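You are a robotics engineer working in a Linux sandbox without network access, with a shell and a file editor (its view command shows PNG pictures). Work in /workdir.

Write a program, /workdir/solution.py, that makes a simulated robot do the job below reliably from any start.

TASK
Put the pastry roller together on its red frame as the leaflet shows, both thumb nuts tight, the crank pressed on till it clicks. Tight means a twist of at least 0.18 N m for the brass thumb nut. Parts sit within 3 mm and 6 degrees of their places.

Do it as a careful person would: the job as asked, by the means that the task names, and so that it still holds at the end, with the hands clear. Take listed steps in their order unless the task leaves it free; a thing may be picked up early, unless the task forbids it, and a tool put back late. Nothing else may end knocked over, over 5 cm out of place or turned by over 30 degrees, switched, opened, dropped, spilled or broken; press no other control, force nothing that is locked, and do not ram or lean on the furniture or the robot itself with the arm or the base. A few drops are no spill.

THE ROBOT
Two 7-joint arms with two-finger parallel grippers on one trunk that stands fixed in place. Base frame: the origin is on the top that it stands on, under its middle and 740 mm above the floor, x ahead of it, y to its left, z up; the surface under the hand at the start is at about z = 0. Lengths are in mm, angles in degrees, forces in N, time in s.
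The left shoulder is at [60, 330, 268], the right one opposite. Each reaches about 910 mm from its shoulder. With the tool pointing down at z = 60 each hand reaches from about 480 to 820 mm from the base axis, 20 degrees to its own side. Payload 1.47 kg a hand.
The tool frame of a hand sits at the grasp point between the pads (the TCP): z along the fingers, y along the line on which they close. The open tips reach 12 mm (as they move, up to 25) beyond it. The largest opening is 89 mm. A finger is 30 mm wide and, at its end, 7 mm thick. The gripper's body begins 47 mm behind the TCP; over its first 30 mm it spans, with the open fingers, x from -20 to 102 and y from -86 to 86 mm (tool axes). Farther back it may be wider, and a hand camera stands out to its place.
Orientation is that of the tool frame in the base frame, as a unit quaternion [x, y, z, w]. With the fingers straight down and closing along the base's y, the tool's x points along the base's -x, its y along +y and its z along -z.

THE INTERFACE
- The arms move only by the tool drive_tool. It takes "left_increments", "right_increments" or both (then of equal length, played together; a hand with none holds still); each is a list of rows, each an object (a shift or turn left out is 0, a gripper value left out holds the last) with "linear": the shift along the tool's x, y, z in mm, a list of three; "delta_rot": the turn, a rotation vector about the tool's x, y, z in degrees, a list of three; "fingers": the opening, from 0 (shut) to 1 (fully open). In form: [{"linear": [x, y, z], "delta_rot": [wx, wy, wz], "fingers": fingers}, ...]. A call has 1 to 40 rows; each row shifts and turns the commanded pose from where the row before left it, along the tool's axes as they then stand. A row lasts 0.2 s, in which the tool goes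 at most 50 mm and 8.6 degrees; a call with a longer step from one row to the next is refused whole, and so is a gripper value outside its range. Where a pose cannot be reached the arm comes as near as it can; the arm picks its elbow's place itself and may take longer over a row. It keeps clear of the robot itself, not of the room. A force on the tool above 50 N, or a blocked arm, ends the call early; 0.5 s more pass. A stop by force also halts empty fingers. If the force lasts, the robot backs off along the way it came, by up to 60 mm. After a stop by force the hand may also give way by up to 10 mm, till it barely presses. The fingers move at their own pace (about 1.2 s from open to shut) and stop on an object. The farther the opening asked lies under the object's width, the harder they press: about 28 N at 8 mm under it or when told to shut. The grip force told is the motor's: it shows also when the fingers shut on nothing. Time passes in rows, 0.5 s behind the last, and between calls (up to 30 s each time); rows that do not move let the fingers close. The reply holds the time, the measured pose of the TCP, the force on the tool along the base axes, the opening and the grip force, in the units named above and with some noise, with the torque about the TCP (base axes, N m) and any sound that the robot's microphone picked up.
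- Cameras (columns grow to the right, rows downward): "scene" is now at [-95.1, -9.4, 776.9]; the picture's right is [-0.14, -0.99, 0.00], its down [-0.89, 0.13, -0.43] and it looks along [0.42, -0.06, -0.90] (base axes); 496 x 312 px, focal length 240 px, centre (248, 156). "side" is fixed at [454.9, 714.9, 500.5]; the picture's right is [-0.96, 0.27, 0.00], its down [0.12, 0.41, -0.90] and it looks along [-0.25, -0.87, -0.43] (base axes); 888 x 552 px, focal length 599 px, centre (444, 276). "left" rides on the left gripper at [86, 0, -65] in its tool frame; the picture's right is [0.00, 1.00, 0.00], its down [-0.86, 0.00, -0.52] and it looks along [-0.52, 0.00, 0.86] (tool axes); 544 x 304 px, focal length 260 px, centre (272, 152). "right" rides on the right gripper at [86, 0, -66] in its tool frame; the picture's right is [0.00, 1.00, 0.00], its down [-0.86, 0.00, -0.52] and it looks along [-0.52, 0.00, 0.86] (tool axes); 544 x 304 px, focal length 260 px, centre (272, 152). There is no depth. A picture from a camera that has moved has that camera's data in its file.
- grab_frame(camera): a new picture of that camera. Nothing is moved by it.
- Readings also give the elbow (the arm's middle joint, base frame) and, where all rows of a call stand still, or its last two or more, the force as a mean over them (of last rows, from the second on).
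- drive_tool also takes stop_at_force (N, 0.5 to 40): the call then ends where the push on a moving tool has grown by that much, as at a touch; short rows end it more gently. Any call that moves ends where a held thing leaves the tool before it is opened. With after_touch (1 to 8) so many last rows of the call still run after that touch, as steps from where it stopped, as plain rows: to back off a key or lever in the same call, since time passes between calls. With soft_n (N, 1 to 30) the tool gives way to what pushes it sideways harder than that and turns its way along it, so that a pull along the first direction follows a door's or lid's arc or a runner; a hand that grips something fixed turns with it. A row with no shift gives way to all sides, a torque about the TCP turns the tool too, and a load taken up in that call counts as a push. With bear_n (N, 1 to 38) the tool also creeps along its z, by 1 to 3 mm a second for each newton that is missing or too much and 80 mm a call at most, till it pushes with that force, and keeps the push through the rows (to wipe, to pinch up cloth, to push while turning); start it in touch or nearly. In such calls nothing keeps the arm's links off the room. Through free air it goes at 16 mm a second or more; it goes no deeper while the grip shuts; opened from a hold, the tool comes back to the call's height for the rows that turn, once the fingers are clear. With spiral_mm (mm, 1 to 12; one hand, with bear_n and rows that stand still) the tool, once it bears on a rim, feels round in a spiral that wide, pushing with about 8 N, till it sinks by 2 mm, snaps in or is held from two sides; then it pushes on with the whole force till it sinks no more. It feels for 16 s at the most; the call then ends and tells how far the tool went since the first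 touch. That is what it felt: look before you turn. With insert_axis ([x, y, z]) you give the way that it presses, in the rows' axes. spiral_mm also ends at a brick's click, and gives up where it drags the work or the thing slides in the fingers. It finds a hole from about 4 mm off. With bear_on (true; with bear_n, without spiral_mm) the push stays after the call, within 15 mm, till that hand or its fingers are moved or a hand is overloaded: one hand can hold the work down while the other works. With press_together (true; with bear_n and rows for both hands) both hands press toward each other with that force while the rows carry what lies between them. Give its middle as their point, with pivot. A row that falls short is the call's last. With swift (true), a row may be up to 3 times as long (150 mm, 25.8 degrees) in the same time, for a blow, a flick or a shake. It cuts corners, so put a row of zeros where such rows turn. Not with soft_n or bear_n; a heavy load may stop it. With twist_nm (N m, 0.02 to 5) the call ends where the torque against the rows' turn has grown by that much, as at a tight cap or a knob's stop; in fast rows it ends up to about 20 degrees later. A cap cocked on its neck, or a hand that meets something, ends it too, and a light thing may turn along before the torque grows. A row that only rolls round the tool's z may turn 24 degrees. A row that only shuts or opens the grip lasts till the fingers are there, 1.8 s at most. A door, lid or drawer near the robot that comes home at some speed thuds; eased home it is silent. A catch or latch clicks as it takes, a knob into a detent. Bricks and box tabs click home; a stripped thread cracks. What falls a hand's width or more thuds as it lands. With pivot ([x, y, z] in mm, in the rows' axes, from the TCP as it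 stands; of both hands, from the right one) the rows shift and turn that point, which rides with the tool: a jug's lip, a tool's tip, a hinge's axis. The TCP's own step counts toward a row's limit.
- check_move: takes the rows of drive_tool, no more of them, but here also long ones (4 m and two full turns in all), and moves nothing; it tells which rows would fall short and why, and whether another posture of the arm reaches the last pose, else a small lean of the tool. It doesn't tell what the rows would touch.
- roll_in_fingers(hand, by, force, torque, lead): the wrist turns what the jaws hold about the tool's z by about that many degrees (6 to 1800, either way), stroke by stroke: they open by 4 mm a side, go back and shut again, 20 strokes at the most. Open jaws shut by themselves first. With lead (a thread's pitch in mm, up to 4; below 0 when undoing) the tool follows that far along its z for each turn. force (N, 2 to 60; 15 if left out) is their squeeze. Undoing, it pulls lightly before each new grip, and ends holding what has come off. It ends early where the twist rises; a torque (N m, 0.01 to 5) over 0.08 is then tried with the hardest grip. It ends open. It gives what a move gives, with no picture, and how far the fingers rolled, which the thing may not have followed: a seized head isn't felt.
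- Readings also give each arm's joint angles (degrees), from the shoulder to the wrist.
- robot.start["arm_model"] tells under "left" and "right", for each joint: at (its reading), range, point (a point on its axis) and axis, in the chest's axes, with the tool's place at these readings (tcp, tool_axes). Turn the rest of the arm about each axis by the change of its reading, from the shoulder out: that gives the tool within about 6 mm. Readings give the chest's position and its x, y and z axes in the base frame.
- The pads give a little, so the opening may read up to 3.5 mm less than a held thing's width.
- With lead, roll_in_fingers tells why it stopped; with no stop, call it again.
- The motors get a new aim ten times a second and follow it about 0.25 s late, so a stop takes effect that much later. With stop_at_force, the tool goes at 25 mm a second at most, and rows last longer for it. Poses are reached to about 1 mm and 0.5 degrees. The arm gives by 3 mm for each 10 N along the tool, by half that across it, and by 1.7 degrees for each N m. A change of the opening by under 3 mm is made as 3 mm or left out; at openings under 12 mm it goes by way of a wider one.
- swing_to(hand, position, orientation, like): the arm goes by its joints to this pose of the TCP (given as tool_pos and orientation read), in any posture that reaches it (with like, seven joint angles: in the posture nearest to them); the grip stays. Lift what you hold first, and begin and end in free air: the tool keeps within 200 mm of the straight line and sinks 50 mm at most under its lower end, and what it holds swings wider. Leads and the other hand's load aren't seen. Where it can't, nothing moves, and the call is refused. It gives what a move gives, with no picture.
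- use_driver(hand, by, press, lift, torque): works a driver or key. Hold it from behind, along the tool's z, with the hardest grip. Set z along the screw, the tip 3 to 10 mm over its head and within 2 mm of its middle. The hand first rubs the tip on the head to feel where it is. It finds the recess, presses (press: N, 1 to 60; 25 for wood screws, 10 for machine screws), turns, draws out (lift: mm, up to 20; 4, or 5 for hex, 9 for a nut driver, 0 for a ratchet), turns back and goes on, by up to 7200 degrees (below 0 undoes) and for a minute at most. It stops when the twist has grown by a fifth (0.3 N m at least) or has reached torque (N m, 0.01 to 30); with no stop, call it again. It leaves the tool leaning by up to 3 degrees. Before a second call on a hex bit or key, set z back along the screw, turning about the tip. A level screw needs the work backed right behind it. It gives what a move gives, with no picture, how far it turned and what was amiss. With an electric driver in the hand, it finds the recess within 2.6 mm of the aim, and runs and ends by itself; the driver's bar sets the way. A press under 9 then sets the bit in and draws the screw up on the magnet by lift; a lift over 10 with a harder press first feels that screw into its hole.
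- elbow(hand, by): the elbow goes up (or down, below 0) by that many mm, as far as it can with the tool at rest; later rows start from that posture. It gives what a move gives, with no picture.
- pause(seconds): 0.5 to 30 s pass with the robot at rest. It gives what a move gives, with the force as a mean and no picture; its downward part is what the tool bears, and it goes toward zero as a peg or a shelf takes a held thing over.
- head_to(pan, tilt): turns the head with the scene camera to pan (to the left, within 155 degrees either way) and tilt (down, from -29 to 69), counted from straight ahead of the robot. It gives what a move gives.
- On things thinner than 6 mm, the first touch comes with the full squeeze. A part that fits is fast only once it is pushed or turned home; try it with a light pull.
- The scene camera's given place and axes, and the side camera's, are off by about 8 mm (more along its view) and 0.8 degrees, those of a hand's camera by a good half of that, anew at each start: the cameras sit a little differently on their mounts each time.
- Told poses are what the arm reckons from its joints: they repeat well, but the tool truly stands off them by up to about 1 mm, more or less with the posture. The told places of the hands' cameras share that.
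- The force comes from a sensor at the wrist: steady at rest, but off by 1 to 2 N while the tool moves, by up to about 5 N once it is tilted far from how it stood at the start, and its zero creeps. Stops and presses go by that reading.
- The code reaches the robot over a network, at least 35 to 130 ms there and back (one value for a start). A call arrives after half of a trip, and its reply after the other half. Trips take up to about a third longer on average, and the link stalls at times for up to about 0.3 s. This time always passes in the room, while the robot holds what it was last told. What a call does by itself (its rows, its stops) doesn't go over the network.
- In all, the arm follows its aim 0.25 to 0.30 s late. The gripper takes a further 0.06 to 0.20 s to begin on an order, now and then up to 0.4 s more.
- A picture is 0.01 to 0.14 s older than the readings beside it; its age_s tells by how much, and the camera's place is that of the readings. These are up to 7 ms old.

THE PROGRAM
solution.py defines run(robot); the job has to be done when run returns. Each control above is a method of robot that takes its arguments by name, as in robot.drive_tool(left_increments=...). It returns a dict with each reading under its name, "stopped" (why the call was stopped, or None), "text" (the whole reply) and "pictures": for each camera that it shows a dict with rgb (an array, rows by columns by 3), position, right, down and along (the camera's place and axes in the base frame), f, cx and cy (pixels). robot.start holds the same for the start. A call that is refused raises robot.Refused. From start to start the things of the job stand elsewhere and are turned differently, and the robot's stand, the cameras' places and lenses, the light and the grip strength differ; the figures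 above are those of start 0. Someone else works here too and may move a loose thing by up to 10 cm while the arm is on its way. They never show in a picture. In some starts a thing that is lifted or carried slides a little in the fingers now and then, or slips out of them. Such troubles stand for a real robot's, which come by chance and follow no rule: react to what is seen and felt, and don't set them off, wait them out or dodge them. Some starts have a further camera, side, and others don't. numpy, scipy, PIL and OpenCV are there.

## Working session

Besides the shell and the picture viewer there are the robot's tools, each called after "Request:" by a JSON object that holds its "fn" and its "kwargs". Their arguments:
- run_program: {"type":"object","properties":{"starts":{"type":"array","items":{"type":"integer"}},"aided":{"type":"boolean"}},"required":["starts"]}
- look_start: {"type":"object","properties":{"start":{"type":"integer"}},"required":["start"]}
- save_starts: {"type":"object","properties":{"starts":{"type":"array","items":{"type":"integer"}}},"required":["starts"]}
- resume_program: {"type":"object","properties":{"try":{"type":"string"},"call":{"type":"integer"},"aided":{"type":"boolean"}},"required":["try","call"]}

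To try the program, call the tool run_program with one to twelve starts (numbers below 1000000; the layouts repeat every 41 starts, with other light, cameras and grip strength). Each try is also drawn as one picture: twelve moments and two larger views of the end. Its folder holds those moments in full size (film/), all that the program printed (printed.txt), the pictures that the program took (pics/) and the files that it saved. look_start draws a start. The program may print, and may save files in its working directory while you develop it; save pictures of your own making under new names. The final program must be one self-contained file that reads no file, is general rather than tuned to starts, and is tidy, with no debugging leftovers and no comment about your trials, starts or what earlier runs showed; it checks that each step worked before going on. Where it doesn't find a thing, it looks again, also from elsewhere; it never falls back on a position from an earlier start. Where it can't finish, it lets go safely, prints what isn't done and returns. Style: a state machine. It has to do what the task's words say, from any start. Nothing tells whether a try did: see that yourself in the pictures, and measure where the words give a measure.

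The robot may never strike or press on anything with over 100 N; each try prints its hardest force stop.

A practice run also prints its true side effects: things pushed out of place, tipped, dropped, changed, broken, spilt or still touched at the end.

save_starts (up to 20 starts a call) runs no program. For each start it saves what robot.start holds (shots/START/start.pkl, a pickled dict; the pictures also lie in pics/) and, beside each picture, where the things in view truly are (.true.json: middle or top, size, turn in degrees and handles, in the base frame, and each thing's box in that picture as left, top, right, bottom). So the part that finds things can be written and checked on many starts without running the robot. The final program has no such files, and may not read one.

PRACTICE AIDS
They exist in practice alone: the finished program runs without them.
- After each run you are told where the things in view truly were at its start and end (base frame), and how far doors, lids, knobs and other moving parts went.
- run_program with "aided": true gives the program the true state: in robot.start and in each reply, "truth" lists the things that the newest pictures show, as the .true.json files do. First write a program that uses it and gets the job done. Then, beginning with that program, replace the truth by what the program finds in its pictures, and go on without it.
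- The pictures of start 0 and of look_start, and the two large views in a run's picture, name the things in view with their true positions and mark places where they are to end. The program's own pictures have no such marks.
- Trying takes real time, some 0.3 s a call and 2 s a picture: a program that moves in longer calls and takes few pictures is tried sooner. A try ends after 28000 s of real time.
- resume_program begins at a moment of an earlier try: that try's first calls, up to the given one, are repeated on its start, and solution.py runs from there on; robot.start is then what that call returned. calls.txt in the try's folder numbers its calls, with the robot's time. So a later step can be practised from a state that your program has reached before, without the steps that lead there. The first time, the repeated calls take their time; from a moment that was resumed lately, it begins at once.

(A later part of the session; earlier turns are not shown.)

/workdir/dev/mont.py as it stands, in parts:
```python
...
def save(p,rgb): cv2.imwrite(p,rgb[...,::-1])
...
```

View /workdir/runs/048_start205/film.png

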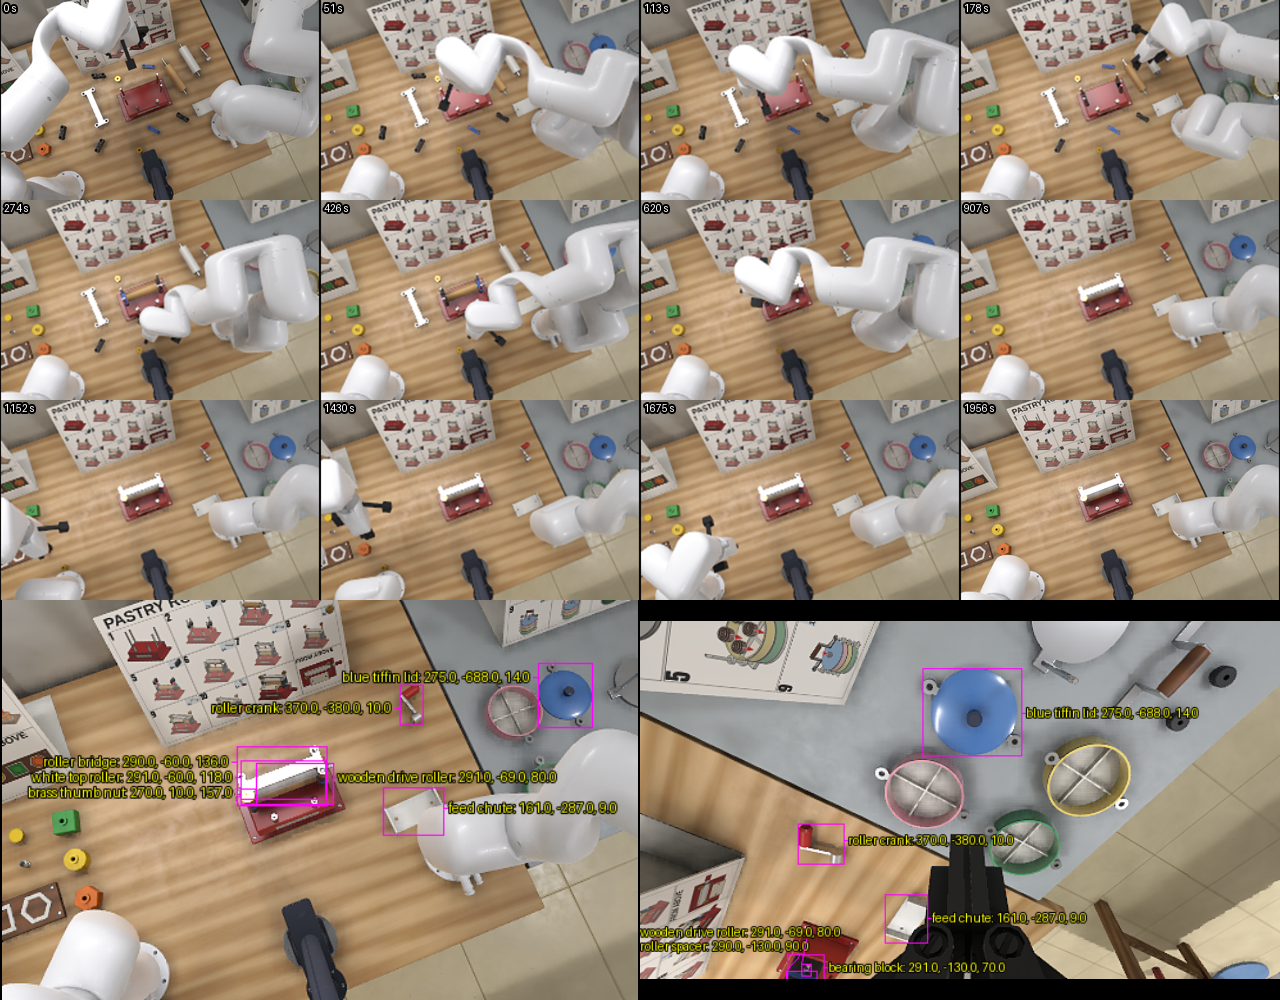

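View /workdir/runs/048_start209/film.png

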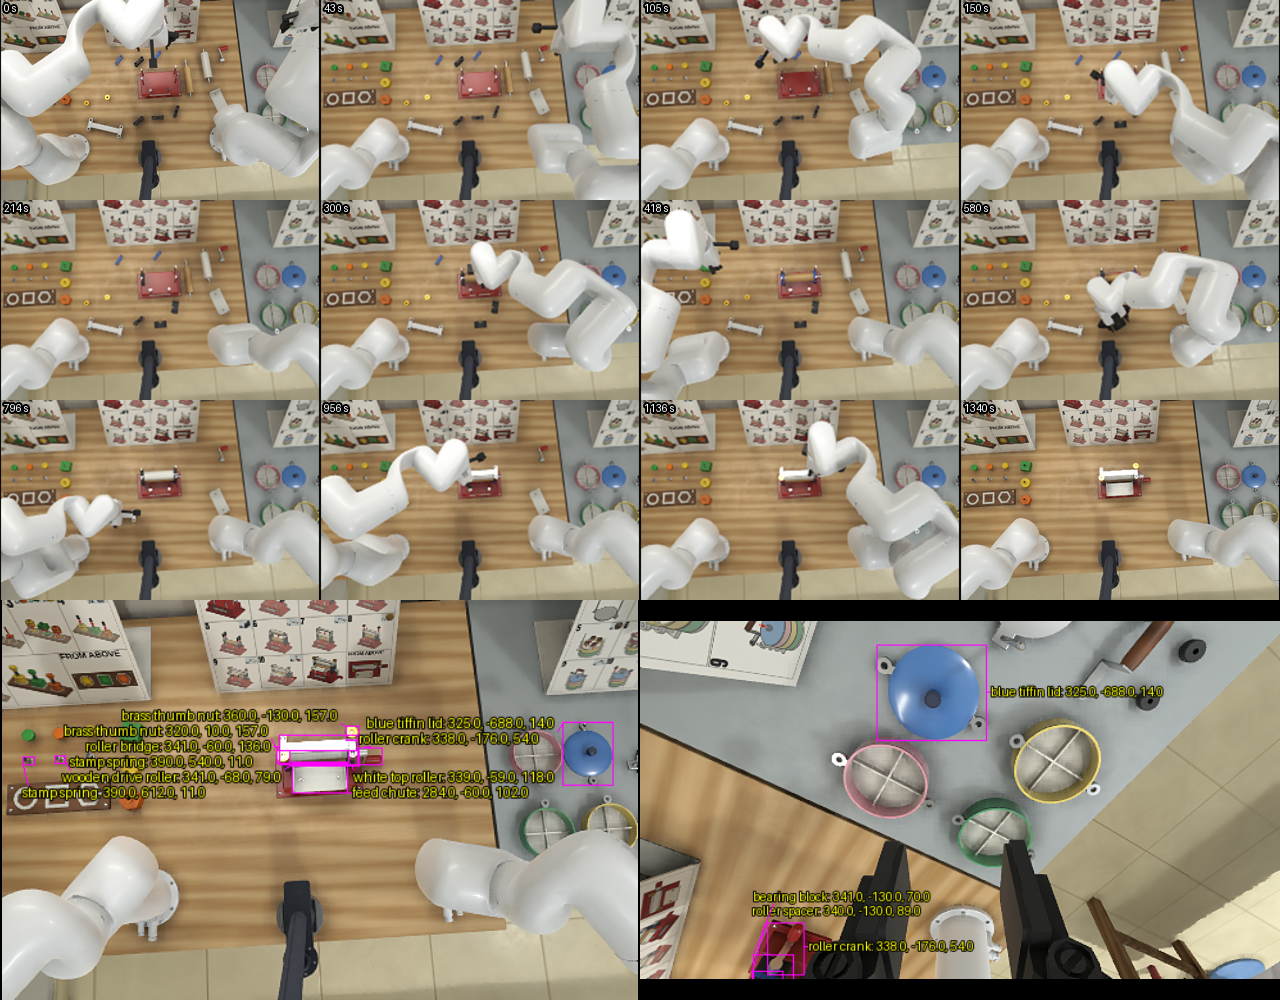

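```bash
cd /workdir && grep -n "def screw\|def tighten\|def press\|def click\|torque\|heard_click" solution.py && sed -n '/def screw/,/def verify/p' solution.py | head -90; python3 - <<'EOF'
import glob, os
from PIL import Image
fs = sorted(f for f in glob.glob('runs/048_start209/pics/*.png'))
print(len(fs), [os.path.basename(f) for f in fs[-24:]])
hand = [f for f in fs if 'right' in os.path.basename(f) or 'left' in os.path.basename(f)][-12:]
sheet = Image.new('RGB', (544*3, 304*4))
for i, f in enumerate(hand):
    sheet.paste(Image.open(f).convert('RGB'), (544*(i%3), 304*(i//3)))
sheet.save('/tmp/end209.png')
EOF
```

```text
901:        self.heard_click = any("snap" in line or "click" in line for line in self.text.splitlines() if "heard" in line)
2098:    def screw(self):
2108:    def tighten(self):
2109:        """Turns the nut down till it takes the torque."""
2113:            arm.call("roll_in_fingers", by=750, lead=LEAD, torque=TIGHT)
2116:        self.fastened = "torque asked for" in (arm.stopped or "")
2119:    def press(self):
2127:            if not arm.heard_click:
2129:        if not arm.heard_click:
    def screw(self):
        """Sets the nut on its stud and the open fingers evenly round it."""
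        self.work_on(-1.5, THREAD + 2)
        centred = self.target @ self.step.short_by(self.shortfall()) @ self.pick.grip.tool
        held = self.arm.holds(self.pick.grip.width)
        self.let_go()
        if held and self.arm.step_to(centred, stride=2, stop_at_force=8):
            return self.tighten
        return self.withdraw_from_part

    def tighten(self):
        """Turns the nut down till it takes the torque."""
        arm = self.arm
        for _ in range(5):
            arm.raise_elbow()
            arm.call("roll_in_fingers", by=750, lead=LEAD, torque=TIGHT)
            if arm.stopped:
                break
        self.fastened = "torque asked for" in (arm.stopped or "")
        return self.withdraw_from_part

    def press(self):
        """Slides the crank onto its stub and presses till it clicks."""
        arm = self.arm
        self.sink(2)
        self.push(10)
        if self.shortfall() > 5 and not self.feel(10):
            raise Trouble("it does not go on")
        for force in (17, 23, 28, 33):
            if not arm.heard_click:
                self.push(force)
        if not arm.heard_click:
            raise Trouble("it does not click")
        self.fastened = True
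        self.let_go()
        return self.withdraw_from_part

    def withdraw_from_part(self):
        """Backs the open hand off the part."""
        self.last_seen = carry(self.room.frame, self.step.place[:3, 3])
        self.arm.go(self.arm.aim @ shift(z=-50), stride=12)
        self.arm.go(raised(self.arm.aim, STUD_Z + 45), opening=self.pick.grip.width + 30, rest=1)
        return self.inspect

    def inspect(self):
        """Looks whether the part sits in its place."""
        step, room = self.step, self.room
        place, home = self.sight_on_frame([self.look()])
        if not home:
            views = self.look_at(carry(room.frame, step.place[:3, 3]), 230, 2)
            place, home = self.sight_on_frame(views or [self.look()])
        if place is None:
            self.lose(carry(room.frame, step.place[:3, 3]))
            raise Trouble("it is not in its place")
        self.last_seen = None
        if not home or step.kind in (NUT, CRANK) and not self.fastened:
            self.stuck = Thing(step.kind, place)
            return self.regrip
        room.built.append((step.kind, room.frame @ step.place))
        self.begin_step()
        return self.choose if len(room.built) < len(self.steps) else self.withdraw

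    def take_hold(self, step, thing):
        """Grips the part of a step where it is on the frame; False if no hand can."""
        for pick in sorted(direct_picks(self.room, self.both, step, thing), key=lambda option: option.cost):
            self.work_with(pick.arm)
            if self.setbacks < PATIENCE and self.travel(pick.tool @ shift(z=-60), pick.tool, opening=pick.opening):
                self.pick = pick
                if not self.arm.step_to(pick.tool, stride=4, stop_at_force=8):
                    self.fail_pick("the fingers met something on the way down")
                self.shut()
                return True
        return False

    def regrip(self):
        """Goes on with a part that has stayed on its way, or centres the roller on whose end a spacer may lie."""
        self.setbacks += 2
        self.last_seen = self.stuck.spot
        if self.take_hold(self.step, self.stuck):
            self.hold, self.target, self.last_seen = inverse(self.pick.grip.tool), self.room.frame, None
            return self.put_on
        below = next(step for step in self.steps if step.kind is DRIVE_ROLLER)
        if self.step.kind is SPACER and self.take_hold(below, Thing(below.kind, self.room.frame @ below.place)):
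            return self.centre
        raise Trouble("it has stuck on its way")

    # ------------------------------------------------------------ states: troubles and the end

    def back_off(self):
        """Draws the hand out of where it is, the way it came."""
147 ['582_left.png', '584_left.png', '600_left.png', '608_right.png', '610_right.png', '615_right.png', '618_right.png', '622_right.png', '624_right.png', '640_right.png', '646_right.png', '648_right.png', '653_right.png', '656_right.png', '659_right.png', '661_right.png', '670_right.png', '674_right.png', '676_right.png', '681_right.png', '684_right.png', '688_right.png', '690_right.png', '701_right.png']
```

View /tmp/end209.png

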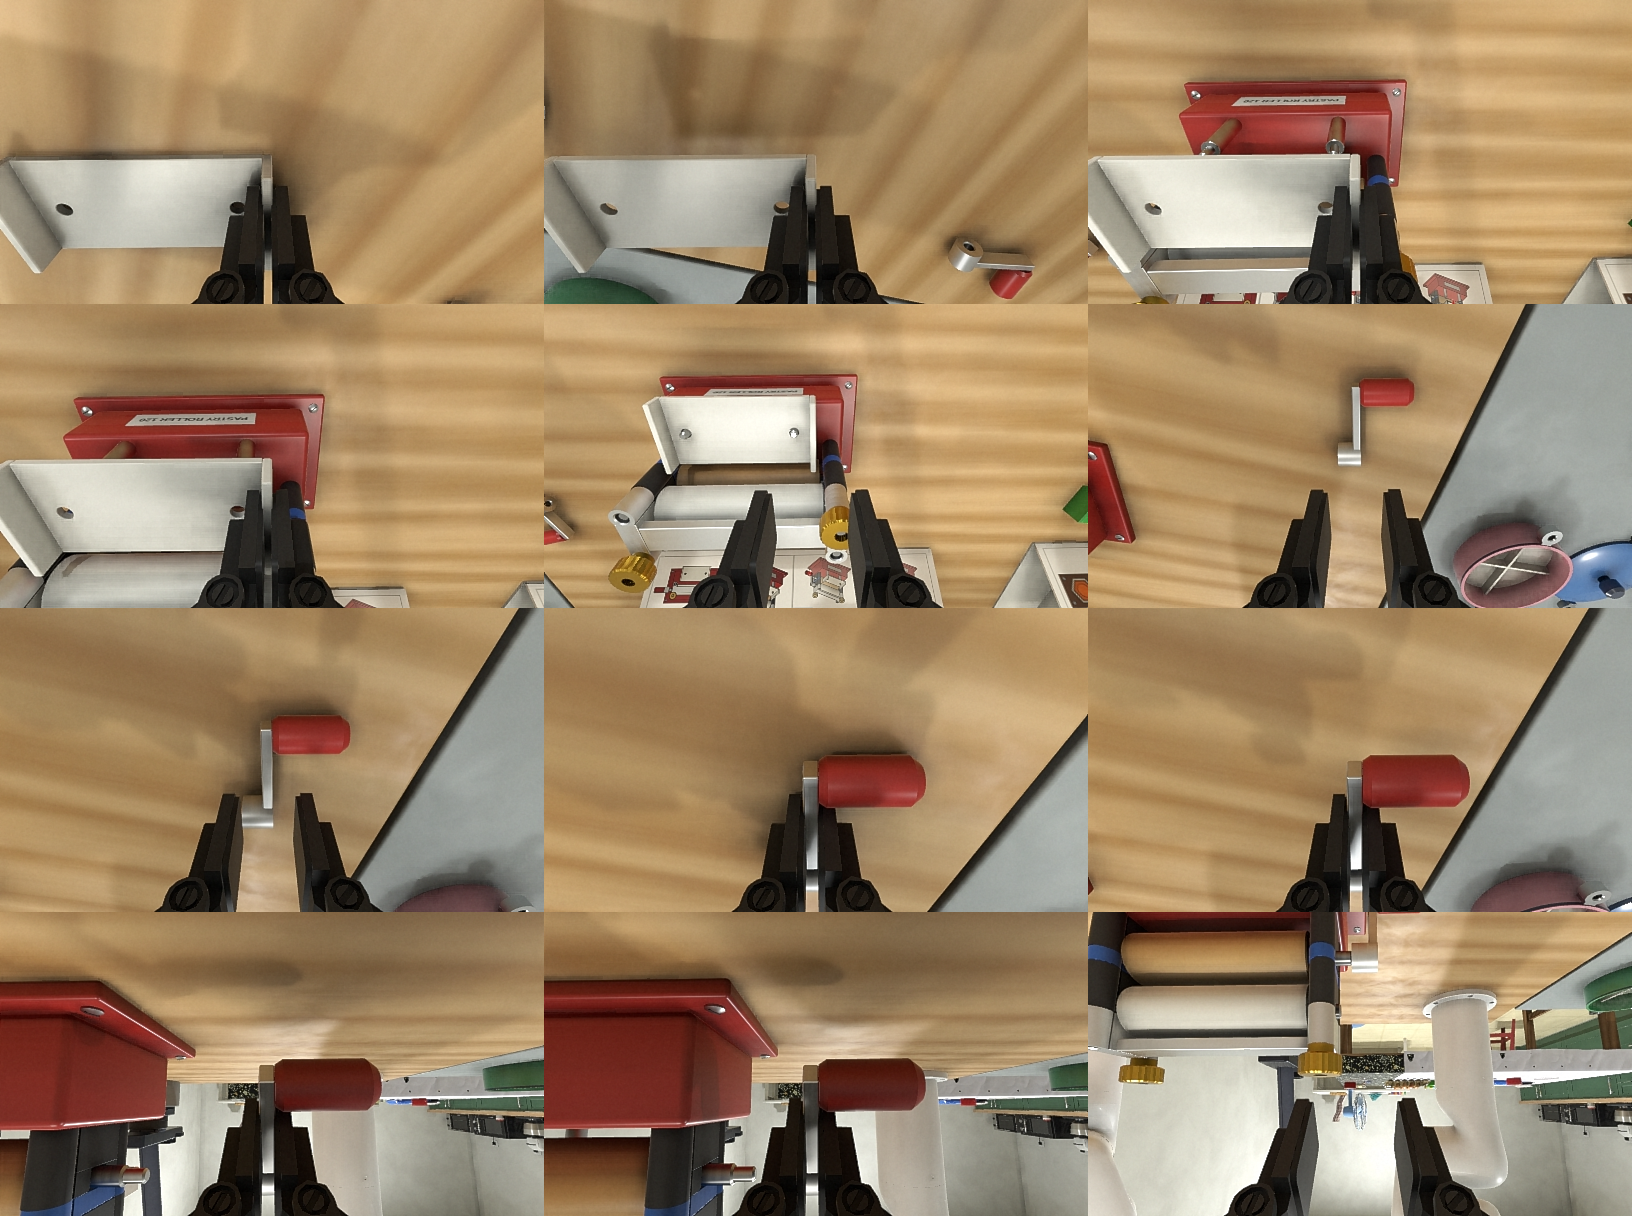

